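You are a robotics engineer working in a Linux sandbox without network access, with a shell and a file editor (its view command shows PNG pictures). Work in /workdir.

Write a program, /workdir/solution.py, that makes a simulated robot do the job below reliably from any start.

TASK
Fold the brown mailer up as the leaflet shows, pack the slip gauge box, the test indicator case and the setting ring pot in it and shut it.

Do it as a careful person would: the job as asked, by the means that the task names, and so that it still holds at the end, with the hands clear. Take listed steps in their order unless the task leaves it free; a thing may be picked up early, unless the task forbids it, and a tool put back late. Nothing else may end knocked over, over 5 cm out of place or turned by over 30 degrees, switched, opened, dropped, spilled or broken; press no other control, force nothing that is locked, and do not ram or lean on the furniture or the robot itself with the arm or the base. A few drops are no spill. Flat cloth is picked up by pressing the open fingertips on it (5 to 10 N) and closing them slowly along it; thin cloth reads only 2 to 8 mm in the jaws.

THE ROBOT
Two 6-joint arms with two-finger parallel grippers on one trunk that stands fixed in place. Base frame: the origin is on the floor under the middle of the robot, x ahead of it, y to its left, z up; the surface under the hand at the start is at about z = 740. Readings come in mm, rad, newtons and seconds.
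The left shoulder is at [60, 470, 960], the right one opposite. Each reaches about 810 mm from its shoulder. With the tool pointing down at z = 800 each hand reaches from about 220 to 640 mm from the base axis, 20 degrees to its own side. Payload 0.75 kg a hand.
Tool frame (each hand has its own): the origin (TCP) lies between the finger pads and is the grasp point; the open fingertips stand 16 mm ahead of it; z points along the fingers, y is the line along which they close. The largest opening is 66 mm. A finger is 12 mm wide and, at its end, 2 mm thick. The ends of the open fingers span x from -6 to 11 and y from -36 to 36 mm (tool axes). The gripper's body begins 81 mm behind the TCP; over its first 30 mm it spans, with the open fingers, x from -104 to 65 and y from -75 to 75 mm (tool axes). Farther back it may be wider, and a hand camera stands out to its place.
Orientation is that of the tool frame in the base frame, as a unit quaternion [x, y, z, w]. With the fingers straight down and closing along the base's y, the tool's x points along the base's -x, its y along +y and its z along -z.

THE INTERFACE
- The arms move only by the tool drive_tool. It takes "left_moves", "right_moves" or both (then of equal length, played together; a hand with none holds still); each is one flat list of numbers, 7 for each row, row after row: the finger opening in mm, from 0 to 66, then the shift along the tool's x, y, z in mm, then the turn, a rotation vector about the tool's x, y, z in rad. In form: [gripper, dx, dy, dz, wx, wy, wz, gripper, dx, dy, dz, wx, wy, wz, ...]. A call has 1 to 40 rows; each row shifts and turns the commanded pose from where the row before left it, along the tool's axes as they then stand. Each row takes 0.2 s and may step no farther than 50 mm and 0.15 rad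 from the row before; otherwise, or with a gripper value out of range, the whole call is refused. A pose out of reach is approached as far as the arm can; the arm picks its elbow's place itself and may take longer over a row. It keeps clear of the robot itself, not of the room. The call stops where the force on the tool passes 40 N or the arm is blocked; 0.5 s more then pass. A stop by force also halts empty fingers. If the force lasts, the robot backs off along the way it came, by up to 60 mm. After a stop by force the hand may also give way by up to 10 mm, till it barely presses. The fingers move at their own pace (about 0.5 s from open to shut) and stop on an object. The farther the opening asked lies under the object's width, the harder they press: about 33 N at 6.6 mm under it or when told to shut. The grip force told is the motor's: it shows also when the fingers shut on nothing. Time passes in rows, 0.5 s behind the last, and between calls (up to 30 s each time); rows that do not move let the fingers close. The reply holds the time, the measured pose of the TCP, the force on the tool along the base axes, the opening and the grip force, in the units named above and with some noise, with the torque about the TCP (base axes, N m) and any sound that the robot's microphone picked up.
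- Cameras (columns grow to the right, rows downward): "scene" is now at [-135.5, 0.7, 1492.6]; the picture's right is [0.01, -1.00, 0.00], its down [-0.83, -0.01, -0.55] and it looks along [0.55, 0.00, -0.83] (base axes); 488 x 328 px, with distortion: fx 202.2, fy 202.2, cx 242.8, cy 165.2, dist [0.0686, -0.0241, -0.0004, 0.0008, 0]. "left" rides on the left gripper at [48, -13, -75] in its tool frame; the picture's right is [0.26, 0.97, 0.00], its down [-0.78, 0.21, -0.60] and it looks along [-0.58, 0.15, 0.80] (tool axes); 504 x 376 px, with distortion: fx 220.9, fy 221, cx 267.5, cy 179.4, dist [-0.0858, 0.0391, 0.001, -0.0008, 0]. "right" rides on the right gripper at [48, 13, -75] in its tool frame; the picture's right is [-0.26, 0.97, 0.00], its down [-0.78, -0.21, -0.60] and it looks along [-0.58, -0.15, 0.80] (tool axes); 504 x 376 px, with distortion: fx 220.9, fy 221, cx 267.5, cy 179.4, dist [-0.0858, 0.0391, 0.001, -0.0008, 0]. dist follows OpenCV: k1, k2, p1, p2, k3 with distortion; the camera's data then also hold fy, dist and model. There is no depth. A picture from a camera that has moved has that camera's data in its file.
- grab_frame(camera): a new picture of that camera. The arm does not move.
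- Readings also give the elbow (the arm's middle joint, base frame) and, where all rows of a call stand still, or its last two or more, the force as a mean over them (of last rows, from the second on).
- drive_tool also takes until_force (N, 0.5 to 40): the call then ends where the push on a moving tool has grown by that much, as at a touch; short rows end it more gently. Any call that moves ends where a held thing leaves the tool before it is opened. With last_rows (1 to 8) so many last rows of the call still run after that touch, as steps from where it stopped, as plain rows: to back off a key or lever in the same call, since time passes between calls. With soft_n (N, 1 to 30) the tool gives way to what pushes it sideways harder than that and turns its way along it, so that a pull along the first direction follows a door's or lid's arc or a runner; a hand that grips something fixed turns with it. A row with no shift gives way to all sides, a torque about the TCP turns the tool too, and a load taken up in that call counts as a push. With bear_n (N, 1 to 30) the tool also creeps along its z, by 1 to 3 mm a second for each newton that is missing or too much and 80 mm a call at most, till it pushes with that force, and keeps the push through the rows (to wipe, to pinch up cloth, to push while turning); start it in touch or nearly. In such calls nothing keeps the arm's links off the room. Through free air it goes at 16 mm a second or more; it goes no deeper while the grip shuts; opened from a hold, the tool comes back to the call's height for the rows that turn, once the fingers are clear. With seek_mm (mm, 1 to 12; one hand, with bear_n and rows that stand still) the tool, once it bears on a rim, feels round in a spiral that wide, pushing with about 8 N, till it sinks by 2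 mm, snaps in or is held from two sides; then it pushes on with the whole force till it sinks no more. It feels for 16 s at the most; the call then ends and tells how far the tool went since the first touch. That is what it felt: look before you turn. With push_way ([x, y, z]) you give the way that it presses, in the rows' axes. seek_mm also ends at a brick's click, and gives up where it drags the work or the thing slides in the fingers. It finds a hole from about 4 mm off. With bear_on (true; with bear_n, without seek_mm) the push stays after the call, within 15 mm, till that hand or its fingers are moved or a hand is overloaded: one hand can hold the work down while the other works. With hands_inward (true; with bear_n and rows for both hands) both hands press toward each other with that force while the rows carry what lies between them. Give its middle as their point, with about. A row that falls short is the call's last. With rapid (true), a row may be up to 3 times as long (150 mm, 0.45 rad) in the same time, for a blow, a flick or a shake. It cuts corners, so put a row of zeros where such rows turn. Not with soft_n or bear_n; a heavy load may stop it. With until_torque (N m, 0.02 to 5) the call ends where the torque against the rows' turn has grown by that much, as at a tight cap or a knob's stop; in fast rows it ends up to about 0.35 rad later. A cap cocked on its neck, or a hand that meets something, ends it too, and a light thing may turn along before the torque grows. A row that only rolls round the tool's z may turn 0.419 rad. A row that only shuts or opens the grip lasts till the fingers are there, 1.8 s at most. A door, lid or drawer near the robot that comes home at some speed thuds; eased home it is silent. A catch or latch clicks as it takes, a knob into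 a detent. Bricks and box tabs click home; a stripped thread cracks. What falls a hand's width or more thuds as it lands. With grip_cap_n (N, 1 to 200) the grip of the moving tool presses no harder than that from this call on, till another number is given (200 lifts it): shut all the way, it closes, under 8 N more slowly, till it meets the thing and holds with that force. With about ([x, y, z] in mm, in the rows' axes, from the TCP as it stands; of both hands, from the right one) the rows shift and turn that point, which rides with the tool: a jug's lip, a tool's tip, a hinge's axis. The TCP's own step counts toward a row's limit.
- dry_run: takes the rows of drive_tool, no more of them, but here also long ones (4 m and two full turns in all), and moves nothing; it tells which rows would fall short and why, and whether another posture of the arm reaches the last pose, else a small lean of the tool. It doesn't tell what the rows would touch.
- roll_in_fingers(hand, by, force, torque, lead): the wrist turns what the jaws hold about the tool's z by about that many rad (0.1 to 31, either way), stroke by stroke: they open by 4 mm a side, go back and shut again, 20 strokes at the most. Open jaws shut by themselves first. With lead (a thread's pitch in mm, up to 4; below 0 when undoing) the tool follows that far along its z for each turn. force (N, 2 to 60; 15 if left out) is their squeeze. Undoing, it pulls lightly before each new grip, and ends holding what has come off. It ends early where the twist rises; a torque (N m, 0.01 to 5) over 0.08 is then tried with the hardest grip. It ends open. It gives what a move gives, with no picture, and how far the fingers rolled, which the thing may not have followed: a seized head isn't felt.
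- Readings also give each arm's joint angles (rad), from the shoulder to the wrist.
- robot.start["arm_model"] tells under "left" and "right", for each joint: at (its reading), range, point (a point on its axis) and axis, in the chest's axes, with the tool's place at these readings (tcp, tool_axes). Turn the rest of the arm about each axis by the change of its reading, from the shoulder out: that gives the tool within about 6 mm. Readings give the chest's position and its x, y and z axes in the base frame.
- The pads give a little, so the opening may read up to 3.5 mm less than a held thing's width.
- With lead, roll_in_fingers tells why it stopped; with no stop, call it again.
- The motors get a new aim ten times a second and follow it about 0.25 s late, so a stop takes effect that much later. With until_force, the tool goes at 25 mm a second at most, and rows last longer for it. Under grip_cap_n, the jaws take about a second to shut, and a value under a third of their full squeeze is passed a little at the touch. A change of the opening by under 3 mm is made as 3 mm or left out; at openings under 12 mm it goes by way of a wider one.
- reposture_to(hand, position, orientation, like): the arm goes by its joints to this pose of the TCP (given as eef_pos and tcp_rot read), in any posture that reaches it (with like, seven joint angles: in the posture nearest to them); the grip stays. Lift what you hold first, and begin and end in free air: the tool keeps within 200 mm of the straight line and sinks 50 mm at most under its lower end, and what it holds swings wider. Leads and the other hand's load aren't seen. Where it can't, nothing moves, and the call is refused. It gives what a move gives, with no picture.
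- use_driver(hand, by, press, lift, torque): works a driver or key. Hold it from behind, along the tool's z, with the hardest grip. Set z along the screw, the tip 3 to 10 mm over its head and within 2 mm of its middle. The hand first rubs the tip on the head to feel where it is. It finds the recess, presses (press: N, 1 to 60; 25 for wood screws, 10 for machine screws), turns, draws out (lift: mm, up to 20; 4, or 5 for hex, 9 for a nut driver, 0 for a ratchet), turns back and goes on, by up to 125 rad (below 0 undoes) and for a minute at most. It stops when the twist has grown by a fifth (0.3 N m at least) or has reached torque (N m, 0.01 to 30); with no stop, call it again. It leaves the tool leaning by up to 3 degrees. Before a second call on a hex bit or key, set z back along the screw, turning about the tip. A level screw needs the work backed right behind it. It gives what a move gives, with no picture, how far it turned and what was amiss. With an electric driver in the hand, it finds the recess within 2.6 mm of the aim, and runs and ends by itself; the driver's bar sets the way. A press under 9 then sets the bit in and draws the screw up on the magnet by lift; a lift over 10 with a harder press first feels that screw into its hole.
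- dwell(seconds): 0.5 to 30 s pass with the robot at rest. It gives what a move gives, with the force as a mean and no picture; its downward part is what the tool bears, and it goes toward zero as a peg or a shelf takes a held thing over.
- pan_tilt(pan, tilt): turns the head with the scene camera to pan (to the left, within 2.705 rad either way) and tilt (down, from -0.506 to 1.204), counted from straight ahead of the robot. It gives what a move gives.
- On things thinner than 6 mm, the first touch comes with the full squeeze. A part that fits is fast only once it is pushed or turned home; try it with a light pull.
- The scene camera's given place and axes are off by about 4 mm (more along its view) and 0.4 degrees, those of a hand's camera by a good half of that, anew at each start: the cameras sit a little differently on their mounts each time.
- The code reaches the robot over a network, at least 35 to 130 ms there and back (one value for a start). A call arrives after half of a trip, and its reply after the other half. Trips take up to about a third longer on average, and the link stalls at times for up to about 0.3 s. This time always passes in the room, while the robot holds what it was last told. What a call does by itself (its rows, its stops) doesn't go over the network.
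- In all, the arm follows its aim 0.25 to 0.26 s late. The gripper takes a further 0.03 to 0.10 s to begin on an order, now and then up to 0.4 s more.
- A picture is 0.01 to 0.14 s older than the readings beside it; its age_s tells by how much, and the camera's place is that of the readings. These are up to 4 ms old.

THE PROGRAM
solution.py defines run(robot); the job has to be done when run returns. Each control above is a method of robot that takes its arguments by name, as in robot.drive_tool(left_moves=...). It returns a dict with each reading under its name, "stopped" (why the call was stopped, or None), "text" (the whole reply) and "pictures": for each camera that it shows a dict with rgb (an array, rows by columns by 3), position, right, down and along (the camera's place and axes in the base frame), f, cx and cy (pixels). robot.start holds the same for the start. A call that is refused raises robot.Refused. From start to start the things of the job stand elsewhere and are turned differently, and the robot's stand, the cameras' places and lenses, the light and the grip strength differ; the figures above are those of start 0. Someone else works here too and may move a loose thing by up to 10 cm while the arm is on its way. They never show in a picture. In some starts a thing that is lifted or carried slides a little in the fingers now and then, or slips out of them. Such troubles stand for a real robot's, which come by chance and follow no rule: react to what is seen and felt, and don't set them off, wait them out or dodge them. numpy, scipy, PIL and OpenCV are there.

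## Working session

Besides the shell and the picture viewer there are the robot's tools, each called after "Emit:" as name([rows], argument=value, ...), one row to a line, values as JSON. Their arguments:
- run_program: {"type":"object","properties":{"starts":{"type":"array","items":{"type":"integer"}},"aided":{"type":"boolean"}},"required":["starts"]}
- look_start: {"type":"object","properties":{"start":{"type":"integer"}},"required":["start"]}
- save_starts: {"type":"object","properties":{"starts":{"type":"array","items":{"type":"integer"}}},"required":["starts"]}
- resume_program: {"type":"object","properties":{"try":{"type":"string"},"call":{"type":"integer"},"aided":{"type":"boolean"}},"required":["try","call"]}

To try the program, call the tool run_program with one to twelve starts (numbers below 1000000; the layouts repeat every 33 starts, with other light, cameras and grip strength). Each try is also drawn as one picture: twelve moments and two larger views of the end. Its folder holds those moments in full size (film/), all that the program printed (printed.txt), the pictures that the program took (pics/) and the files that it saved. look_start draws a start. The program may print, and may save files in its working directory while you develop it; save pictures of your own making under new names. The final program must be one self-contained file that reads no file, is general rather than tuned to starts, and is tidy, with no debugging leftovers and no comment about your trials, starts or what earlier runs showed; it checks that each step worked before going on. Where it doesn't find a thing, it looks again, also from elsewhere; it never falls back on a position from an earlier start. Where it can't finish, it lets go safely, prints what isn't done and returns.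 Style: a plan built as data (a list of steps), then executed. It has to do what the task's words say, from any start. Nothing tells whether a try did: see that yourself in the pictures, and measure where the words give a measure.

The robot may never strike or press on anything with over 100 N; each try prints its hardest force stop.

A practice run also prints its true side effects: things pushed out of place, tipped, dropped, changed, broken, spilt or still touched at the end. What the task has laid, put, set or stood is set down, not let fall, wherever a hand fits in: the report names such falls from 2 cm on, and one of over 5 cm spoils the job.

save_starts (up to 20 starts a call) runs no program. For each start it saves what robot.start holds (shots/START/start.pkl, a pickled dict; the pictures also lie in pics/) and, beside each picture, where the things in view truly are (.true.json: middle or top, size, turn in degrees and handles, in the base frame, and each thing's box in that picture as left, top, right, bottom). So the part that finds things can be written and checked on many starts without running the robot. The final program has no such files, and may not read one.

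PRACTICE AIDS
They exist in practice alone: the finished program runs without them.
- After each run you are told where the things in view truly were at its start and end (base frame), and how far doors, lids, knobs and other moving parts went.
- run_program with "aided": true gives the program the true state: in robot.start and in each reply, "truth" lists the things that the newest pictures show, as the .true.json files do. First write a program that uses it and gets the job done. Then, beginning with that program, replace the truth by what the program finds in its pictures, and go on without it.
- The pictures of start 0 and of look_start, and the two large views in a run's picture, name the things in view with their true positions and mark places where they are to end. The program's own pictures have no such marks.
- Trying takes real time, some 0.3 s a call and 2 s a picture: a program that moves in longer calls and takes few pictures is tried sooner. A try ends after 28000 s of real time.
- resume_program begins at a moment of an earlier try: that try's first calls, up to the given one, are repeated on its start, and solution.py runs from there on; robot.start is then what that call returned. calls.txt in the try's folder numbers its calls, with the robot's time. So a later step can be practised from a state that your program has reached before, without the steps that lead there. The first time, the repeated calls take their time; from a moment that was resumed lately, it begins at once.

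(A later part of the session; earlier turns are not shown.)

```bash
cd /workdir && cat src/p6_fold.py
```

```text
# ------------------------------------------------------------------------- making room on the bench

def slide_path(clearance, points, start, goal):
    """The start, a place on the way and the goal of a flat thing's slide with the most room round it."""
    goal = vec(*goal[:2], start[2] + wrap(goal[2] - start[2]))

    def cost(middle):
        places = np.vstack([np.linspace(start, middle, 7)[:-1], np.linspace(middle, goal, 7)])
        spots = vec(*(apply(on_bench(*place), points) for place in places[1:]))
        room = np.minimum(on_map(clearance, spots), 2 * (spots[..., 0] - UNDER_STAND) + 36).min(1)
        return (1 + np.maximum(36 - room, 0) ** 2 / 25) @ norm(np.diff(places, axis=0))
    middles = (vec(x, y, yaw) for yaw in (start[2], goal[2])
               for x in np.linspace(min(start[0], goal[0]) - 40, max(start[0], goal[0]), 6)
               for y in np.linspace(start[1], goal[1], 5))
    first = min(middles, key=cost)
    simplex = first + np.vstack([ZERO, 10 * np.eye(3)])
    return [start, optimize.fmin(cost, first, maxfun=80, initial_simplex=simplex, disp=False), goal]


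def tray_parking(job):
    """The place at the bench's front left where the tray is least in the way."""
    rim = rim_of(TRAY)

    def cost(place):
        points = apply(on_bench(*place), rim)
        lacks = (40 - on_map(job.clutter, points), UNDER_STAND - points[:, 0],
                 30 - on_map(job.support, 0.25 * points[:, :2] + 0.75 * place[:2]),
                 (-30 - on_map(job.support, points)) / 8, (290 - points[:, 1]) / 4)
        return (4 * np.maximum(lacks, 0).max(1).sum() + 0.1 * place[1] + 0.3 * abs(place[0] - 390)
                + 0.3 * abs(place[2] - job.tray[2]))
    yaws = 90 * (job.tray[2] // 90 + vec(0, 1))
    return min((vec(x, y, yaw) for x in range(280, 440, 6) for y in range(240, 460, 6) for yaw in yaws), key=cost)


def find_tray(job, view, distance):
    free = on_map(np.minimum(job.support, job.clutter), view.ground()) > 0
    place, clearness = seek_layers(view, off_bench(view) * free, TRAY_LAYERS, job.tray, distance,
                                   job.tray[2] + np.arange(-40, 41, 5), 7)
    DEV.say('tray', place, '%.2f' % clearness, DEV.truth.get('outgoing tray', {}).get('centre'), loud=True)  #dev
    if clearness < 0.3:
        raise Setback('the tray is not in sight')
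    job.tray = place


def slide_tray(job, goal):
    """Drags the tray by its rim."""
    arm = job.left
    mailer = distance_map(footprint(outlines(folded(job.angles, job.rig.frame))))
    path = slide_path(np.minimum(job.clutter, mailer + 20), rim_of(TRAY), job.tray, goal)

    def grip(place, height, edge, facing):
        T = tool(vec(0, edge * (TRAY[1] / 2 - 1.5), height), -UP, facing * X)
        return job.local(on_bench(*place) @ T)

    def ease(choice):
        poses = [job.rig.frame @ grip(place, height, *choice) for place in path for height in (5, 60)]
        joints = [arm.solve(T) for T in poses]
        if min(map(arm.margin, joints)) < 0.05 or np.abs(np.diff(joints, axis=0)).max() > 2.5:
            return -np.inf
        return min(job.rig.room(arm.balls(q, 30)[8:], vec((0, 0, 0, 0))) for q in joints)
    choice = max(itertools.product((-1, 1), repeat=2), key=ease)
    arm.travel(grip(job.tray, 50, *choice), 28)
    arm.move(grip(job.tray, 18, *choice))
    arm.learn()
    arm.move(grip(job.tray, 7, *choice), step=4)
    if arm.held_up > 8 or not 0.5 < arm.set_grip(0) < 8:
        raise Setback("the tray's rim is not between the fingers")
    job.notes.add('tray slid')
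    arm.move(*(grip(place, 7, *choice) for a, b in zip(path, path[1:]) for place in np.linspace(a, b, 4)[1:]),
             step=15, turn=0.06)
    job.tray = path[-1]
    DEV.st('slid', arm)  #dev
    arm.set_grip(20)
    arm.move(grip(job.tray, 80, *choice))


def look_at_tray(job):
    job.stand_aside(job.left)
    find_tray(job, job.view(), 200)


def park_tray(job):
    look_at_tray(job)
    if 'tray slid' not in job.notes:
        job.tray_home = job.tray
    slide_tray(job, job.tray_away)
    look_at_tray(job)


def flat_site(job):
    """Where the flat blank lies best for both hands, clear of the stand and the leaflet."""
    def cost(place):
        points = apply(on_bench(*place), np.vstack([RIM_POINTS[::3], (-85, 335, 0), (-45, 400, 0)]))
        lacks = (45 - on_map(job.clutter, points), 190 - points[:, 0])
        return (np.maximum(lacks, 0).max(1) ** 2).sum() / 8 + norm((place - (408, -42, -152)) * (0.5, 1, 2))
    options = itertools.product(range(384, 409, 4), range(-54, -23, 6), range(-158, -145, 3))
    return min(map(np.array, options), key=cost).astype(float)


def drag_poses(job, arm, point, places):
    """The poses of a fingertip that stays on one point of the blank, or None if it cannot."""
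    spots = [apply(on_bench(*place), point) for place in places]
    creep = np.cumsum([0.2 * (b - a) @ on_bench(*place)[:3, :3] for a, b, place in zip(spots, spots[1:], places)], 0)
    if inside_blank(point + creep).min() < 14:
        return None
    for dip, swing in ((62, -30), (62, -10), (75, -20), (50, -30), (42, -25)):
        way = spots[len(spots) // 2] - arm.shoulder
        azimuth = np.degrees(np.arctan2(way[1], way[0])) + swing * arm.side
        poses = [aim(spot + 0.5 * UP, azimuth, dip, tip=TIP + 5 * X) for spot in spots]
        joints = [arm.solve(T) for T in (shifted(poses[0], 50 * UP), *poses, shifted(poses[-1], 50 * UP))]
        if min(map(arm.margin, joints)) > 0.15 and np.abs(np.diff(joints, axis=0)).max() < 0.7:
            if job.rig.room(vec(*(arm.balls(q, 0)[8:] for q in joints)), vec((0, 0, 0, 0))).min() > 24:
                return [job.local(T) for T in poses]
    return None


def drag_blank(job):
    """Slides and turns the flat blank a stretch toward its site, under two fingertips."""
    rim = RIM_POINTS[::4]
    tray = distance_map(footprint([apply(on_bench(*job.tray), block(TRAY)[:16])]))
    start, middle, goal = slide_path(np.minimum(job.clutter, tray), rim, job.place, job.flat_site)
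    goal = goal + np.clip((goal - start) / 3, (-10, -10, -6), (10, 10, 6))
    stretch = np.vstack([np.linspace(start, middle, 5)[:-1], np.linspace(middle, goal, 7)])
    points = [vec(x, y, CARD) for x, y in ((0, 235), (0, -80), (0, 160), (0, 0))]
    points += [vec(s * x, y, CARD) for s in SIDES
               for x, y in ((180, 0), (130, 0), (110, -75), (60, -80), (110, 75), (95, 172), (55, 190))]
    for count in range(len(stretch), 1, -1):
        places = stretch[:count]
        left, right = ([poses for point in points if (poses := drag_poses(job, arm, point, places))]
                       for arm in job.arms)

        def gap(pair):
            return min((job.rig.frame @ a - job.rig.frame @ b)[1, 3] for a, b in zip(*pair))
        pair = max(itertools.product(left, right), key=gap, default=None)
        if pair and gap(pair) > 170:
            paths = dict(zip(job.arms, pair))
            break
    else:
        places = np.linspace(start, vec(*goal[:2], start[2]), 7)[:4]
        paths = next(({arm: poses} for arm in job.arms if (poses := drag_poses(job, arm, points[3] + 50 * Y, places))), None)
        if paths is None:
            raise Setback('the blank is out of reach')
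    for arm, poses in paths.items():
        arm.travel(shifted(poses[0], 50 * UP), 0)
    job.glance(job.right)
    force = 8
    job.rig.move({arm: [shifted(poses[0], 8 * UP)] for arm, poses in paths.items()})
    job.rig.move({arm: [poses[0], Way(poses[0], -force * UP)] for arm, poses in paths.items()}, step=4)
    job.rig.move({arm: [Way(b, force * (0.45 * unit((b - a)[:3, 3] + 1e-3 * UP) - UP))
                        for a, b in zip(poses, poses[1:])] + [Way(poses[-1], -force * UP)]
                  for arm, poses in paths.items()}, step=12)
    DEV.st('dragged', job.right)  #dev
    job.rig.move({arm: [poses[-1], shifted(poses[-1], 50 * UP)] for arm, poses in paths.items()})
    job.place = places[-1]


# ------------------------------------------------------------------------------ folding up the box

SETTING_TIME = 8


def press(arm, T, force):
    """Sets the fingertips down at a pose and bears on them."""
    arm.move(shifted(T, 8 * UP))
    arm.move(T, Way(T, -force * UP), step=4)


def lift_off(arm, height=60):
    arm.move(arm.goal, shifted(arm.goal, height * UP))


def pinch(arm, what):
    if not 0.7 < arm.set_grip(0) < 9:
        raise Setback(f'{what} is not between the fingers')


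def lift_front_edge(arm):
    """Lifts the blank's front edge by the friction of one fingertip, till the back crease gives."""
    hinge, radius, grip, top = vec(24, 56.5, 0), 166, 30, 72

    def edge(angle, r, lift=0):
        T = aim(ZERO, 90, ramp(angle, (8, top), (85, 64)), -90)
        return with_finger(T, -Y, grip, hinge + r * heading(270, -angle) + lift * UP)

    def force(angle):
        return (-ramp(angle, (25, 60), (10, 6)) * heading(270, -angle)
                + ramp(angle, (0, 15, 25), (0, 2.3, 1.8)) * heading(270, -angle - 90))
    arm.move(edge(0, radius + 9, 20), edge(0, radius + 5, 5), grip=grip, step=25)
    arm.learn()
    arm.move(edge(0, radius + 4), Way(edge(0, radius + 4), -3 * UP), Way(edge(0, radius), force(0) - 4 * UP),
             step=3)
    DEV.st('edge', arm, finger(edge(0, 0), -Y, grip))  #dev
    hinge = hinge + (arm.at - edge(0, radius))[:3, 3]
    arm.move(*(Way(edge(a, radius - a / top), force(a)) for a in np.r_[0, 2, np.linspace(6.5, top, 11)]), step=40)
    DEV.st('top', arm, finger(edge(0, 0), -Y, grip))  #dev
    arm.move(*(Way(edge(a, radius + 0.3 * max(0, 32 - a)), force(a) * soft(a, 32, 52))
               for a in np.linspace(top - 6, 22, 8)), edge(22, radius + 25))


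def open_up(job):
    """Breaks the back and front creases, so that fingers can get behind those walls."""
    arm, holder = job.left, job.right
    hold = aim((10, 85, CARD), 240, 48)

    def seesaw(back, front):
        frames = folded({'back': back, 'front': front})
        return {name: inverse(frames['back']) @ frame for name, frame in frames.items()}

    def front_grip(back, slope, r=23):
        return seesaw(back, slope - back)['front'] @ aim((45 - (r - 23) * 0.47, -56.5 - r, 1.5), 65, 0, -90)

    def raised():
        views = [job.view(), job.view(arm)]
        DEV.before(job, views, ['back'], 'seesaw')  #dev

        def score(back):
            frames = {name: job.rig.frame @ T for name, T in seesaw(back, job.angles['front']).items()}
            return agreement(views, frames, ~CARRIED[CREASES.index('back')])
        DEV.say('seesaw', max(range(0, 60, 2), key=score), DEV.angles().get('back'), loud=True)  #dev
        return max(range(0, 60, 2), key=score)
    holder.travel(shifted(hold, 70 * UP), 0)
    arm.travel(aim((24, -150, 110), 90, 85, -90), 30)
    job.glance(arm)
    try:
        press(holder, hold, 20)
        DEV.st('hold', holder)  #dev
        if job.angles['back'] < 14:
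            lift_front_edge(arm)
        job.angles['back'] = back = raised()
        if back < 12:
            raise Setback('the front edge has slipped off the finger')
        slope = max(back + max(8, job.angles['front']), 32)
        arm.move(front_grip(back, slope, 75), front_grip(back, slope), grip=52)
        pinch(arm, 'the front wall')
    except Setback:
        job.back_off()
        holder.move(aim((10, 0, 90), 240, 62), aim((10, 0, CARD), 240, 62), grip=0, step=20)    # tips the base down
        raise
    DEV.st('pinch', arm)  #dev
    lift_off(holder, 50)
    holder.move(aim((120, 130, 150), 240, 48))
    arm.move(*(front_grip(back * share, max(slope, s)) for share, s in ((0.7, 40), (0.3, 50), (0, 60), (0, 75), (0, 90))))
    DEV.st('bent', arm)  #dev
    arm.move(front_grip(0, 70), front_grip(0, 50))
    arm.set_grip(25)
    arm.move(front_grip(0, 50, 100))
    job.angles['front'] = 48


def raise_back(job):
    """Folds the back wall far over the base, so that it springs back to upright."""
    arm, holder = job.right, job.left
    start, top = job.angles['back'], 156
    holds = [aim((-176, -15, CARD), azimuth, 45, -45) for azimuth in (65, 69, 73, 77, 81, 86)]
    hold = next((T for T in holds if holder.can(shifted(T, 47 * UP), T)), holds[-1])

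    def push(angle, r=None, gap=0, moment=None):
        r = r or ramp(angle, (30, 80, 115, 135), (195, 100, 50, 45))
        moment = ramp(angle, (134, 142, 152, 160), (170, 400, 600, 620)) if moment is None else moment
        frame = folded({'back': angle})['back']
        return Way(aim(apply(frame, (-65, 56.5 + r, -gap)), 235, ramp(angle, (85, 150), (20, 60))),
                   frame[:3, 2] * moment / r * soft(angle, start, start + 40))
    holder.travel(shifted(hold, 47 * UP), 0)
    if start < 40:
        under = max(40, 182 * np.tan(np.radians(start)) - 22)
        arm.travel(aim((-40, 290, under), 235, 20), 0)
        approach = aim((-65, 238, under + 4), 235, 20)
    else:
        arm.travel(push(start, gap=40).pose, 0)
        approach = push(start, gap=10).pose
    job.glance(holder)
    press(holder, hold, 22)
    DEV.st('hold', holder)  #dev
    arm.move(approach)
    DEV.st('under', arm)  #dev
    arm.move(*(push(a) for a in range(30, 131, 10) if a > start))
    DEV.st('130', arm)  #dev
    arm.move(*(push(a) for a in (137, 142, 146)))
    angle = 146
    for _ in range(16):     # the ears bear on the side walls and give way only slowly
        if angle < top and arm.felt < 24:
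            angle = min(angle + 3, top)
            arm.move(push(angle))
        elif angle < top or arm.held_up > 6:
            job.rig.wait(1.5)
    job.rig.wait(SETTING_TIME)
    DEV.st('held', arm)  #dev
    arm.move(*(push(a, 45, 0, 170 * (a - 90) / 60) for a in range(150, 89, -15)), push(78, 45, 15, 0),
             aim((10, 170, 90), 235, 35))
    lift_off(holder, 50)
    job.angles.update({'back': 92, 'left back ear': -30, 'right back ear': -30})


def front_grip(arm, angle, r=15, out=0):
    """A hand over the front wall, on its own side."""
    s, lean = arm.side, 12
    point = vec(s * (-52 - (r - 12) * np.tan(np.radians(lean))), -56.5 - r, CARD / 2 - out)
    return folded({'front': angle})['front'] @ tool(point, vec(s * sin(lean), cos(lean), 0), s * X)


def take_front(job, arm, site):
    """Pinches the front wall, stands it upright and slides the box to a site; gives the hand's pose."""
    slopes = [a for a in (80, 85, 89) if a > job.angles['front'] - 3] or [89]
    angle = next((a for a in slopes if arm.can(front_grip(arm, a, 72), front_grip(arm, a))), 80)
    out = 34 * sin(max(0, angle - job.angles['front']))
    arm.travel(front_grip(arm, angle, 72, out), 32 + 1.3 * out)
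    job.glance(arm)
    arm.move(front_grip(arm, angle, 14, out))
    pinch(arm, 'the front wall')
    DEV.st('front', arm)  #dev
    start, goal = job.rig.frame, on_bench(*site)
    shares = np.linspace(0, 1, 2 + int(norm(job.place - site) / 12))
    arm.move(*(job.local(between(start, goal, share)) @ shifted(front_grip(arm, angle), UP) for share in shares))
    job.rig.frame = goal
    hold = front_grip(arm, 90 + out / 8)
    arm.move(hold)
    arm.learn(0.7)
    arm.move(hold, settle=1)
    job.angles['front'] = 89
    DEV.st('carried', arm)  #dev
    return arm.goal


def leave_front(job, arm):
    """Lets the front wall spring back as far as it will, and draws the hand off."""
    arm.move(arm.goal)
    if job.notes & {'left wall', 'right wall'}:
        arm.set_grip(24)
    else:
        arm.move(front_grip(arm, 80, 15, 8))
        arm.set_grip(48)
        job.angles['front'] = 52
        job.rig.frame = job.rig.frame @ pose(None, 10 * Y)
    arm.move(shifted(arm.goal, -58 * arm.goal[:3, 2]))


def wall_site(job):
    return vec(ramp(job.depth(-300), (600, 640), (385, 405)), -85, -90)


def carry(job, site):
    """Slides the box to a site by its front wall."""
    arm = job.left if apply(job.rig.frame, -56 * Y)[1] > -170 else job.right
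    take_front(job, arm, site)
    leave_front(job, arm)


def fold_ears(job, s):
    """Sweeps one side's ears far in, while the other hand holds the front wall upright."""
    arm = job.arms[s > 0]
    hold = take_front(job, arm.other, wall_site(job))
    job.glance(arm.other)
    arm.other.move(Way(hold, -12 * UP), step=6)
    for wall, end, azimuth in (('front', -1, 180), ('back', 1, 165)):
        if job.angles[f'{SIDES[s]} {wall} ear'] > 82:
            continue

        def at(x, y, z):
            return aim(vec(x, end * y, z), azimuth, 42, 90, side=s)

        def push(angle, moment, gap=0):
            frame = job.frames(**{f'right {wall} ear': angle})[f'right {wall} ear']
            T = aim(apply(frame, (138, end * 74.5, -2 - gap)), azimuth, 42, 90, side=s)
            return Way(T, vec(s, 1, 1) * frame[:3, 2] * moment / 43)
        arm.travel(at(150, 105, 45), 0)
        arm.move(at(128, 100, 19), at(128, 85, 19))
        arm.move(*(push(a, 70 * soft(a, 0, 15)) for a in (*range(0, 136, 15), 145)))
        DEV.st('ear', arm)  #dev
        job.rig.wait(SETTING_TIME)
        arm.move(*(push(a, a - 80) for a in (130, 110, 95, 80)), push(70, 0, 30))
        DEV.st('rest', arm)  #dev
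        job.angles[f'{SIDES[s]} {wall} ear'] = 90
    leave_front(job, arm.other)


def flap_frame(job, side, lid, y=168):
    """A frame on the crease of a wing (side -1 or 1) or the tuck flap (0): x outward, z the way it folds."""
    point = (87 * side, y, CARD / 2) if side else (5, 219, CARD / 2)
    return job.frames(lid=lid)['lid'] @ twist(np.radians(90 - 90 * side) * UP, point)


def at_flap(frame, lean, camera, u, n=0, grip=0, turn=0, force=ZERO):
    """A hand that straddles a flap from its free edge, the tip of the finger on its inside at u, n."""
    T = with_finger(tool(ZERO, vec(-cos(lean), sin(lean), 0), camera * Y), UP, grip, vec(u, 0, n))
    return Way(frame @ hinged(ZERO, -Y, turn) @ T, force, grip)


def square_back(job, arm):
    """Takes the lid by a wing and stands the back wall upright; the crease's friction keeps it so."""
    def wing(u, grip=0, y=176):
        return at_flap(flap_frame(job, -arm.side, job.angles['lid'], y), 40 * arm.side, arm.side, u, grip / 2, grip)
    arm.travel(wing(75, 50, 215).pose, 50)
    arm.move(wing(24, 50))
    pinch(arm, 'the wing')
    job.angles['back'] = 91
    arm.move(wing(24), step=8, settle=2)
    DEV.st('square', arm)  #dev
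    arm.set_grip(30)
    arm.move(wing(75, 30, 215))


def at_wall(s, x, z, lean, tilt, grip, force=(0, 0), outer=False):
    """A hand astride a side wall, with the tip of its inner or outer finger at x, z."""
    T = twist(np.radians(lean * s) * Y) @ aim(ZERO, 90, 90 - tilt)
    return Way(with_finger(T, (s if outer else -s) * X, grip, vec(s * x, 0, z)), vec(s * force[0], 0, force[1]), grip)


def on_inner_wall(s, stand, roll, r=36, moments=(0, 0), gap=0):
    """The inner finger on the inner wall; the moments are about the foot and the top of the wall."""
    frames = folded({'right outer': stand, 'right top': roll / 2, 'right inner': roll / 2})
    x, _, z = apply(frames['right inner'], (158.2 + r, 0, -gap))
    top = apply(frames['right top'], (154.7, 0, CARD / 2))
    if roll >= 60:
        force = np.linalg.solve([[-z, x - 98.3], [top[2] - z, x - top[0]]], moments)
    else:
        force = frames['right inner'][::2, 2] * moments[1] / (r + 4)
    total = stand + roll
    return at_wall(s, x, z, ramp(total, (14, 70, 120, 225), (45, 34, 15, 0)), 25 * soft(total, 120, 175),
                   ramp(total, (70, 120, 180), (0, 40, 56)), force)


def lock_wall(job, s):
    """Squeezes the rolled wall and rocks it under a downward push, which works its tabs into the base."""
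    arm, clicks = job.arms[s > 0], job.rig.clicks

    def squeeze(lean, width, z=11):
        return at_wall(s, 96.3 + 40 * np.tan(np.radians(max(0, -lean))), z, lean, 25, width, outer=True)
    arm.move(squeeze(0, 44, 26), squeeze(0, 36, 16), settle=2)
    for z in (10, 7, 6):
        arm.learn(0.7)
        arm.move(squeeze(0, 32, z), settle=3)
        DEV.st('low', arm)  #dev
        arm.move(squeeze(0, 26, z).pose, grip=0, settle=5)
        for lean in (5, -4, 5, -4, 0):
            if arm.width > 12:
                DEV.st('stall', arm)  #dev
                arm.move(squeeze(lean, arm.width, z + 2).pose, settle=3)
        if arm.width < 12:
            break
        arm.move(squeeze(0, 34, 14), settle=3)
    for lean in (-6, 5, -6, 5, -6, 5, 0, -8, 5, -8, 5, -8, 5, 0, -10, 5, -10, 5, -10, 5):
        DEV.st('rock', arm)  #dev
        if job.rig.clicks >= clicks + 2 or arm.width > 14:
            break
        if lean:
            arm.move(Way(squeeze(lean, 9).pose, -11 * UP), settle=2)
        else:
            arm.move(squeeze(0, 14, 14), settle=3)
            arm.set_grip(0)
    arm.move(squeeze(0, arm.width).pose)
    DEV.st('rock', arm)  #dev
    if job.rig.clicks > clicks and arm.width < 12:
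        job.notes.add(f'{SIDES[s]} wall')
    job.angles.update(zip(named(s, 'outer', 'top', 'inner'), LOCKED_WALL))
    arm.move(at_wall(s, 80, 16, 0, 25, 30), settle=3)
    arm.move(shifted(arm.goal, vec(0, -25, 74)))


def reroll_wall(job, s):
    """Stands up a side wall that has sprung back half rolled, with the outer finger against its outside."""
    arm, start = job.arms[s > 0], job.angles[f'{SIDES[s]} outer']

    def outside(stand, r=34, gap=0):
        x, _, z = apply(folded({'right outer': stand})['right outer'], (98.3 + r, 0, -gap))
        return at_wall(s, x, z, 116 - stand, 20 * soft(stand, 65, 90), 64, (-7 * soft(stand, start, 90), 0), True)
    arm.travel(outside(start, 90, 26).pose, 64)
    arm.move(outside(start, 50, 9), outside(start, 34, 7))
    arm.learn()
    DEV.st('outside', arm)  #dev
    arm.move(*map(outside, np.linspace(start, 90, 6)), step=20, settle=2)
    DEV.st('stood', arm)  #dev
    arm.move(*(at_wall(s, 100, z, lean, 25, grip, (-push, 0), True)
               for z, lean, grip, push in ((35, 24, 54, 7), (33, 14, 46, 7), (26, 4, 42, 5))), step=3, turn=0.04)
    DEV.st('rolled', arm)  #dev


def roll_wall(job, s):
    """Rolls a side wall over the ears and locks it, while the other hand holds the front wall upright."""
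    arm, holder = job.arms[s > 0], job.arms[s < 0]
    stand, top, inner = (job.angles[name] for name in named(s, 'outer', 'top', 'inner'))
    roll = top + inner
    job.notes.discard(f'{SIDES[s]} wall')
    hold = take_front(job, holder, wall_site(job))
    job.glance(holder)
    bearing = Way(hold, -12 * UP)
    holder.move(bearing, step=6)
    if not job.notes & {'left wall', 'right wall'} and roll < 160:
        square_back(job, arm)
    if roll >= 160:
        arm.travel(at_wall(s, 70, 80, 0, 25, 44).pose, 44)
    elif stand > 30 and roll > 45:
        reroll_wall(job, s)
    else:
        if stand + roll / 2 < 18:
            holder.move(hold)
            arm.travel(on_inner_wall(s, 14, 0, 90).pose, 0)
            holder.move(hinged(-208 * s * X, -s * Y, 5) @ hold)
            DEV.st('tilt', arm.other)  #dev
            arm.move(on_inner_wall(s, 4, 0, 65), on_inner_wall(s, 4, 0))
            holder.move(hold, bearing, step=6)
            DEV.st('under', arm)  #dev
        else:
            start = on_inner_wall(s, stand, roll, gap=25)
            arm.travel(start.pose, start.grip)
        arm.move(*(on_inner_wall(s, a, max(roll, 30 * soft(a, 10, 40)), 36, (100, 120 * soft(a, 10, 40)))
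                   for a in range(15, 86, 10) if a > min(stand, 80)))
        DEV.st('stood', arm)  #dev
        arm.move(*(on_inner_wall(s, 90, a, ramp(a, (90, 135), (36, 30)), (100, 90))
                   for a in (40, 50, 60, 75, 90, 105, 120, 135) if a > min(roll, 130)), step=10)
        DEV.st('rolled', arm)  #dev
    if arm.held_up > 7:
        raise Setback('the inner wall has caught on an ear')
    lock_wall(job, s)
    leave_front(job, holder)
```

```bash
cd /workdir && cat src/p8_plan.py src/p5_job.py
```

```text
# ---------------------------------------------------------------------------------------- the plan

# What is done, how it is told that it is done, the creases that it may turn, the steps that must
# still hold when it is tried, and how often it may be tried.
Step = namedtuple('Step', 'title act done creases needs tries', defaults=((), (), 4))


FOR_WALLS = Step('turn the box to face the robot', lambda job: carry(job, wall_site(job)),
                 lambda job: near(job.place, wall_site(job), 45, 10), ['front'])
FOR_PACKING = Step('bring the box to the middle', lambda job: shift_box(job, PACKING_SITE),
                   lambda job: near(job.place, PACKING_SITE, 16, 5))
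FLAT = Step('slide the blank between the hands', drag_blank,
            lambda job: near(job.place, job.flat_site, 14, 5), tries=10)
FOR_BACK = Step('bring the blank back between the hands', lambda job: carry(job, job.flat_site),
                lambda job: near(job.place, job.flat_site, 24, 7), ['front'])


def ears(s):
    creases = named(s, 'front ear', 'back ear')
    return Step(f'fold the {SIDES[s]} ears in', lambda job: fold_ears(job, s),
                lambda job: min(job.angles[name] for name in creases) > 78, ['front', 'back', *creases], [FOR_WALLS])


def wall(s):
    return Step(f'roll the {SIDES[s]} wall and lock it', lambda job: roll_wall(job, s),
                lambda job: f'{SIDES[s]} wall' in job.notes and job.angles[f'{SIDES[s]} outer'] > 80,
                ['front', 'back', *named(s, 'outer', 'top', 'inner')], [FOR_WALLS, ears(s)])


def packing(item):
    return Step(f'pack the {item.name}', lambda job: pack(job, item), lambda job: item.name in job.notes,
                needs=[FOR_PACKING])


LID_PARTS = ['lid', 'tuck', 'left wing', 'right wing']
WINGS = Step('fold the wings in and lower the lid', fold_wings,
             lambda job: job.angles['lid'] > 30 and min(job.angles['left wing'], job.angles['right wing']) > 76,
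             LID_PARTS, [FOR_PACKING], 3)
PLAN = [
    Step('find the things', Job.survey, lambda job: 'charted' in job.notes),
    Step('get to know the arms', Job.calibrate, lambda job: len(job.rounds) > 0),
    Step('find the things more exactly', Job.survey, lambda job: 'charted exactly' in job.notes),
    Step('slide the tray aside', park_tray, lambda job: near(job.tray, job.tray_away, 20, 20)),
    FLAT,
    Step('get to know the arms at the site', Job.calibrate, lambda job: len(job.rounds) > 1),
    Step('break the front and back creases', open_up,
         lambda job: job.angles['front'] > 28 and job.angles['back'] > 14, ['front', 'back', 'lid'], tries=3),
    Step('stand the back wall up', raise_back, lambda job: job.angles['back'] > 80,
         ['back', 'lid', 'left back ear', 'right back ear'], [FOR_BACK], 3),
    FOR_WALLS,
    ears(-1),
    ears(1),
    wall(1),
    wall(-1),
    FOR_PACKING,
    *map(packing, ITEMS),
    Step('crease the tuck flap', fold_tuck, lambda job: job.angles['tuck'] > 38, ['lid', 'tuck'], [FOR_PACKING]),
    WINGS,
    Step('shut the lid', shut_lid, lambda job: 'lid pressed home' in job.notes and min(job.angles['lid'], job.angles['tuck']) > 78,
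         LID_PARTS, [FOR_PACKING, WINGS]),
    Step("clear the tray's place", clear_tray_home, lambda job: in_trays_way(job) < 5),
    Step('slide the tray back', return_tray, lambda job: near(job.tray, job.tray_home, 20, 10)),
]


class Unfinished(Exception):
    """A step has failed as often as it may."""


def carry_out(job, step):
    for attempt in range(step.tries):
        if step.done(job):
            return
        for needed in step.needs:
            carry_out(job, needed)
        DEV.begin(job, step, attempt)  #dev
        job.attempt = attempt
        try:
            step.act(job)
        except Setback as setback:
            print(f'{step.title}: {setback}')
            DEV.trouble(job)  #dev
            job.back_off()
        if job.rounds:
            job.look(step.creases)
    if not step.done(job):
        raise Unfinished(step.title)


def run(robot):
    job = Job(robot)
    for index, step in enumerate(PLAN):
        if DEV.skip(job, index): continue  #dev
        try:
            carry_out(job, step)
        except (Setback, Unfinished) as trouble:
            job.back_off()
            print(f'Stopped ({trouble}). Not done: ' + '; '.join(step.title for step in PLAN[index:]))
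            return
    print('The mailer is folded, packed and shut.')


# ---------------------------------------------------------------------------- what the robot knows

TRAY = (260, 140, 14, 12)
TRAY_LAYERS = ((block(TRAY, 20), -1), (block(TRAY), 1), (block(TRAY, -25), 0.15))
TRAY_FLOOR = 4
UNDER_STAND = 152       # flat things may go this far under the robot's stand
LEAFLET_WIDTH, LEAFLET_HEIGHT = 420, 270
FINGER_HULL = vec(*((x, y, z) for xs, ys, z in (((-2, 8), (0, 2), 16), ((-22, 17), (0, 22), -32),
                                                ((-31, 21), (0, 27), -55)) for x in xs for y in ys))
MAP = bench_grid((500, 0), 900, 4)
# Each: the swing from the shoulder's line, the tool's dip and roll, and the camera's distance.
SURVEY_VIEWS = ((0, 75, 0, 340), (-40, 60, -70, 330), (0, 88, -130, 300), (40, 60, -30, 330),
                (40, 75, 70, 280), (0, 88, 130, 300), (-40, 55, 60, 330), (-60, 65, 0, 300))
LOOK_VIEWS = ((-20, 62, 0, 330), (10, 75, 0, 350), (-40, 65, 0, 300))
ARM_SPREAD = np.r_[np.radians([0.8, 0.5, 0.5, 2.3, 1.6, 2.8]), np.full(3, 1.8), np.radians(np.full(3, 0.25))]
Sighting = namedtuple('Sighting', 'arm joints round camera weights')


def viewpoint(arm, target, swing, dip, roll, distance):
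    """A pose from which the hand's camera sees a point past the fingers, or None."""
    way = target - arm.shoulder
    for less in range(0, 50, 5):
        T = aim(ZERO, np.degrees(np.arctan2(way[1], way[0])) + swing * arm.side * (1 - less / 60),
                dip - less, roll * arm.side)
        ray = T[:3, :3] @ unit(vec(-0.245, 0.06 * arm.side, 0.966))
        T = shifted(T, target - distance * ray - apply(T, arm.lens_mount[:3, 3]))
        q = arm.solve(T)
        if arm.margin(q) > 0.1 and q[2] > 0.75 and T[2, 3] > BENCH + 110 and q[4] > 0.25:
            return T
    return None


def on_map(image, points):
    cells = (points[..., :2] - MAP[0, 0, :2]) / 4
    return ndimage.map_coordinates(image, np.moveaxis(cells, -1, 0), order=1, mode='nearest')


def distance_map(taken):
    return 4 * (ndimage.distance_transform_edt(~taken) - ndimage.distance_transform_edt(taken))


def footprint(shapes):
    image = np.zeros(MAP.shape[:2], np.uint8)
    for shape in shapes:
        paint(MAP, shape, 1, image)
    return image > 0


class Job:
    """The robot with what it knows of the bench and the things on it."""

    def __init__(self, robot):
        self.rig = Rig(robot)
        self.left, self.right = self.arms = self.rig.arms
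        self.angles = dict.fromkeys(CREASES, 0.0)
        self.creased = set()            # the creases that have been worked on
        self.head_error = np.zeros(6)
        self.sightings, self.rounds = [], []
        self.leaflet = self.tray = self.tray_home = self.tray_away = self.flat_site = None
        self.clutter = self.support = None      # maps of the distance from things and from the bench's edge
        self.notes = set()              # what was felt or heard to be done
        self.attempt = 0

    @property
    def place(self):
        return place_of(self.rig.frame)

    @place.setter
    def place(self, place):
        self.rig.frame = on_bench(*place)

    def local(self, T):
        return inverse(self.rig.frame) @ T

    def frames(self, **angles):
        return folded({**self.angles, **angles})

    def mailer_distance(self, points):
        return card_distance(folded(self.angles, self.rig.frame), points)

    def leaflet_distance(self, points):
        p = apply(inverse(on_bench(*self.leaflet)), points)
        p[..., 0] -= 0.2 * np.clip(p[..., 2], 0, LEAFLET_HEIGHT)
        return norm(p - np.clip(p, (0, -LEAFLET_WIDTH / 2, 0), (200, LEAFLET_WIDTH / 2, LEAFLET_HEIGHT)))

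    def depth(self, y):
        """How far ahead the leaflet's foot is at a given y."""
        return self.leaflet[0] - (y - self.leaflet[1]) * np.tan(np.radians(self.leaflet[2]))

    def view(self, arm=None):
        """A new picture from a hand's camera, or else from the head's."""
        name = arm.name if arm else 'scene'
        picture = self.rig.call('grab_frame', camera=name)['pictures'][name]
        if not arm:
            return View(picture, moved_by(camera_of(picture), self.head_error), (2, 0.2))
        joints = arm.solve(camera_of(picture) @ inverse(arm.lens_mount), arm.q)
        joints = arm.reading() if joints is None else joints
        hand = arm.forward(joints + arm.offsets)
        view = View(picture, hand @ arm.lens_mount @ arm.mount_error, (0.8, 0.2))
        view.joints = joints
        for k in (-1, 1):
            view.hide(apply(hand, (FINGER_HULL + Y * arm.width / 2) * (1, k, 1)), 5)
        return view

    def survey(self):
        """Finds the blank, the tray, the leaflet and the free part of the bench from the head."""
        for arm in self.arms:
            arm.jump(arm.solve(aim((330, 560 * arm.side, 1020), 15 * arm.side, 85)))
        pan, tilt = ((0, 0.88), (-0.2, 0.98), (0.2, 0.8))[self.attempt % 3]
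        self.rig.call('pan_tilt', pan=pan, tilt=tilt)
        self.rig.wait(1)
        view = self.view()
        place, _ = seek_mailer(view, {}, vec(420, -150), 350, range(-180, 180, 6))
        blank = fit_rim([view], place, {}, np.r_[20, 20, 10, np.zeros(len(CREASES))], (4, 3, 2, 2))
        blue = view.sample(np.float32(view.warmth < -0.4), MAP) > 0.5
        surface = MAP[ndimage.binary_opening(blue, np.ones((3, 3)), iterations=8)]
        self.support = distance_map(~footprint([cv2.convexHull(np.float32(surface[:, :2]))[:, 0]]))
        other = off_bench(view)
        tray, clearness = seek_layers(view, other * (on_map(self.support, view.ground()) > 0), TRAY_LAYERS,
                                      vec(400, 150), 260, range(0, 180, 8), 7)
        DEV.say('survey', tray, '%.2f' % clearness, DEV.truth.get('outgoing tray', {}).get('centre'), loud=True)  #dev
        if blank.shares[0] < 0.6 or clearness < 0.5:
            raise Setback('the blank or the tray is not in sight')

        def foot(place):
            strip = vec((0, -1, 0), (1, -1, 0), (1, 1, 0), (0, 1, 0))
            return [(apply(place, strip * (60, LEAFLET_WIDTH / 2 + 25, 0) - 30 * X), -1),
                    (apply(place, strip * (30, LEAFLET_WIDTH / 2, 0)), 1)]
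        bright = view.light > np.percentile(view.light, 70)
        self.leaflet, _ = view.seek(np.where(bright, other, -1), foot, vec(620, -100), 280, range(-30, 31, 2), 5)
        loose = footprint([*outlines(folded({}, on_bench(*blank.place))),
                           view.outline(apply(on_bench(*tray), block(TRAY)))])
        glare = bright & (view.warmth < 0.05)
        things = (view.sample(np.float32(other * ~glare), MAP) > 0) & (self.support > 45)
        things = ndimage.binary_opening(things & (distance_map(loose) > 16), np.ones((3, 2)))
        things |= self.leaflet_distance(MAP) == 0
        self.clutter = distance_map(np.maximum.accumulate(things))
        self.place, self.tray, self.tray_home = blank.place, tray, tray
        self.flat_site, self.tray_away = flat_site(self), tray_parking(self)
        self.rig.obstacles = [self.mailer_distance, self.leaflet_distance]
        self.notes.add('charted exactly' if self.rounds else 'charted')

    def calibrate(self):
        """Shows the flat blank to both hands' cameras from many sides, and sets the arms right by it."""
        found = []
        for arm in self.arms:
            for option in SURVEY_VIEWS:
                T = viewpoint(arm, apply(self.rig.frame, 30 * Y), *option)
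                try:
                    if T is None:
                        continue
                    arm.travel(self.local(T), 66)
                except Setback:
                    continue
                self.rig.wait(0.5)
                view = self.view(arm)
                view.slack = np.repeat([15, 0.045], 3)
                fit = fit_rim([view], self.place, {}, np.zeros(3 + len(CREASES)), (28, 20, 14, 9, 6, 4, 3, 3))
                if fit.shares[0] > 0.55 and fit.count > 70:
                    noise = np.linalg.inv(fit.information[-6:, -6:]) / 4 + np.diag(np.repeat([0.3, 0.0014], 3) ** 2)
                    weights = np.linalg.cholesky(np.linalg.inv(noise)).T
                    found.append(Sighting(arm, view.joints, len(self.rounds), fit.cameras[0], weights))
                DEV.say('cal', arm.name, option, '%.2f' % fit.shares[0], fit.count)  #dev
            self.withdraw(arm)
        if len(found) < 7:
            raise Setback('the blank is hardly seen from the hands')
        self.sightings += found
        self.rounds.append(self.place)
        self.adjust()
        view = self.view()
        view.camera, view.slack = moved_by(view.camera, -self.head_error), np.repeat([6, 0.008], 3)
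        better = fit_rim([view], self.place, {}, np.zeros(3 + len(CREASES)), (6, 4, 3, 2, 2)).cameras[0]
        self.head_error = np.r_[(better - view.camera)[:3, 3], turn_of(better @ inverse(view.camera))]

    def adjust(self):
        """Finds the joint offsets and camera mounts that agree best with all sightings."""
        spread = np.r_[ARM_SPREAD, ARM_SPREAD, np.tile([10, 10, 1], len(self.rounds))]

        def errors(guess):
            values = guess * spread
            for arm, own in zip(self.arms, values[:24].reshape(2, 12)):
                arm.offsets, arm.mount_error = own[:6], twist(own[9:], own[6:9])
            places = self.rounds + values[24:].reshape(-1, 3)
            self.place, result = places[-1], [guess]
            for arm, joints, index, seen, weights in self.sightings:
                camera = (on_bench(*self.rounds[index]) @ inverse(on_bench(*places[index]))
                          @ arm.forward(joints + arm.offsets) @ arm.lens_mount @ arm.mount_error)
                result.append(weights @ np.r_[(camera - seen)[:3, 3], turn_of(camera @ inverse(seen))])
            return np.concatenate(result)
        plain = optimize.least_squares(errors, np.zeros(len(spread)), method='lm', max_nfev=150).x
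        errors(optimize.least_squares(errors, plain, loss='soft_l1', f_scale=2, max_nfev=6).x)
        DEV.say('adjust', 'n %d rms %.2f' % (len(self.sightings), errors(plain)[len(spread):].std()), *(np.degrees(a.offsets) for a in self.arms), self.place - place_of(DEV.place()), loud=True)  #dev

    def withdraw(self, arm, variant=0):
        """Takes a hand to where its camera sees the mailer from its own side."""
        target = apply(self.rig.frame, (0, 20, 30))
        poses = (viewpoint(arm, point, *option) for option in LOOK_VIEWS[variant:] + LOOK_VIEWS[:variant]
                 for point in (target, (target + vec(400, 100 * arm.side, 770)) / 2))
        T = next((T for T in poses if T is not None and T[1, 3] * arm.side > -130),
                 aim((330, 250 * arm.side, 1000), -40 * arm.side, 70))
        arm.travel(self.local(T), 66)
        if arm.adrift:
            arm.jump(arm.q + arm.offsets)

    def stand_aside(self, arm):
        arm.travel(self.local(aim((330, 560 * arm.side, 1020), 15 * arm.side, 85)), 66)

    def look(self, creases=()):
        """Finds the mailer's place and crease angles anew; the given creases may be at any angle."""
        self.creased.update(creases)
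        for variant in range(len(LOOK_VIEWS)):
            try:
                for arm in sorted(self.arms, key=lambda arm: -arm.goal[2, 3]):
                    self.withdraw(arm, variant)
            except Setback:
                self.back_off()
                continue
            self.rig.wait(0.5)
            views = [self.view(), *map(self.view, self.arms)]
            if self.track(views, creases):
                return views
        raise Setback('the mailer cannot be made out')

    def match(self, views, place, creases):
        """The fit that is reached from a place, with the given creases tried at all angles."""
        fixed = np.r_[12, 12, 4, np.zeros(len(CREASES))]
        fit = fit_rim(views, place, self.angles, fixed, (14, 9, 6, 4))
        angles = scan_creases(views, on_bench(*fit.place), self.angles, creases)
        loose = fixed + np.r_[0, 0, 0, [4 if name in self.creased else 0.3 for name in CREASES]]
        return fit_rim(views, fit.place, angles, loose, (8, 5, 3, 3))

    def track(self, views, creases):
        DEV.before(self, views, creases, 'look')  #dev
        fit = self.match(views, self.place, creases)
        if min(fit.shares) < 0.75:
            place, _ = seek_mailer(views[0], self.angles, self.place, 160, self.place[2] + np.arange(-45, 46, 5))
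            fits = (fit, self.match(views, place, self.creased))
            fit = max(fits, key=lambda fit: agreement(views, folded(fit.angles, on_bench(*fit.place)), ALL_PANELS))
        DEV.after(self, fit)  #dev
        if np.median(fit.shares) < 0.65:
            return False
        self.place, self.angles = fit.place, fit.angles
        return True

    def glance(self, arm):
        """Makes sure, with the hand close by, that the mailer still lies where it did."""
        spread = np.r_[12, 12, 4, [3 if name in {'front', *self.creased} else 0.3 for name in CREASES]]
        for camera in (None, arm):
            view = self.view(camera)
            fit = fit_rim([view], self.place, self.angles, spread, (6, 4, 3, 3))
            DEV.glance(self, [view], fit)  #dev
            if fit.shares[0] > 0.7 and fit.count > 25 and near(fit.place, self.place, 12, 6):
                return
        raise Setback('the mailer is not where it was')

    def back_off(self):
        """Takes the load off both hands, opens them a little and draws them back."""
        for arm in self.arms:
            arm.trim = np.zeros(6)
            start, back = arm.at, unit(np.maximum(-arm.at[:3, 2], (-1, -1, 0.3)))
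            with contextlib.suppress(Setback):
                arm.move(start, grip=min(66, arm.width + 14 * (arm.width > 0.7)), settle=3)
            for way in (back, UP) if apply(start, TIP)[2] < 170 else ():
                with contextlib.suppress(Setback):
                    arm.move(shifted(start, 65 * way), step=15)
                    break
```

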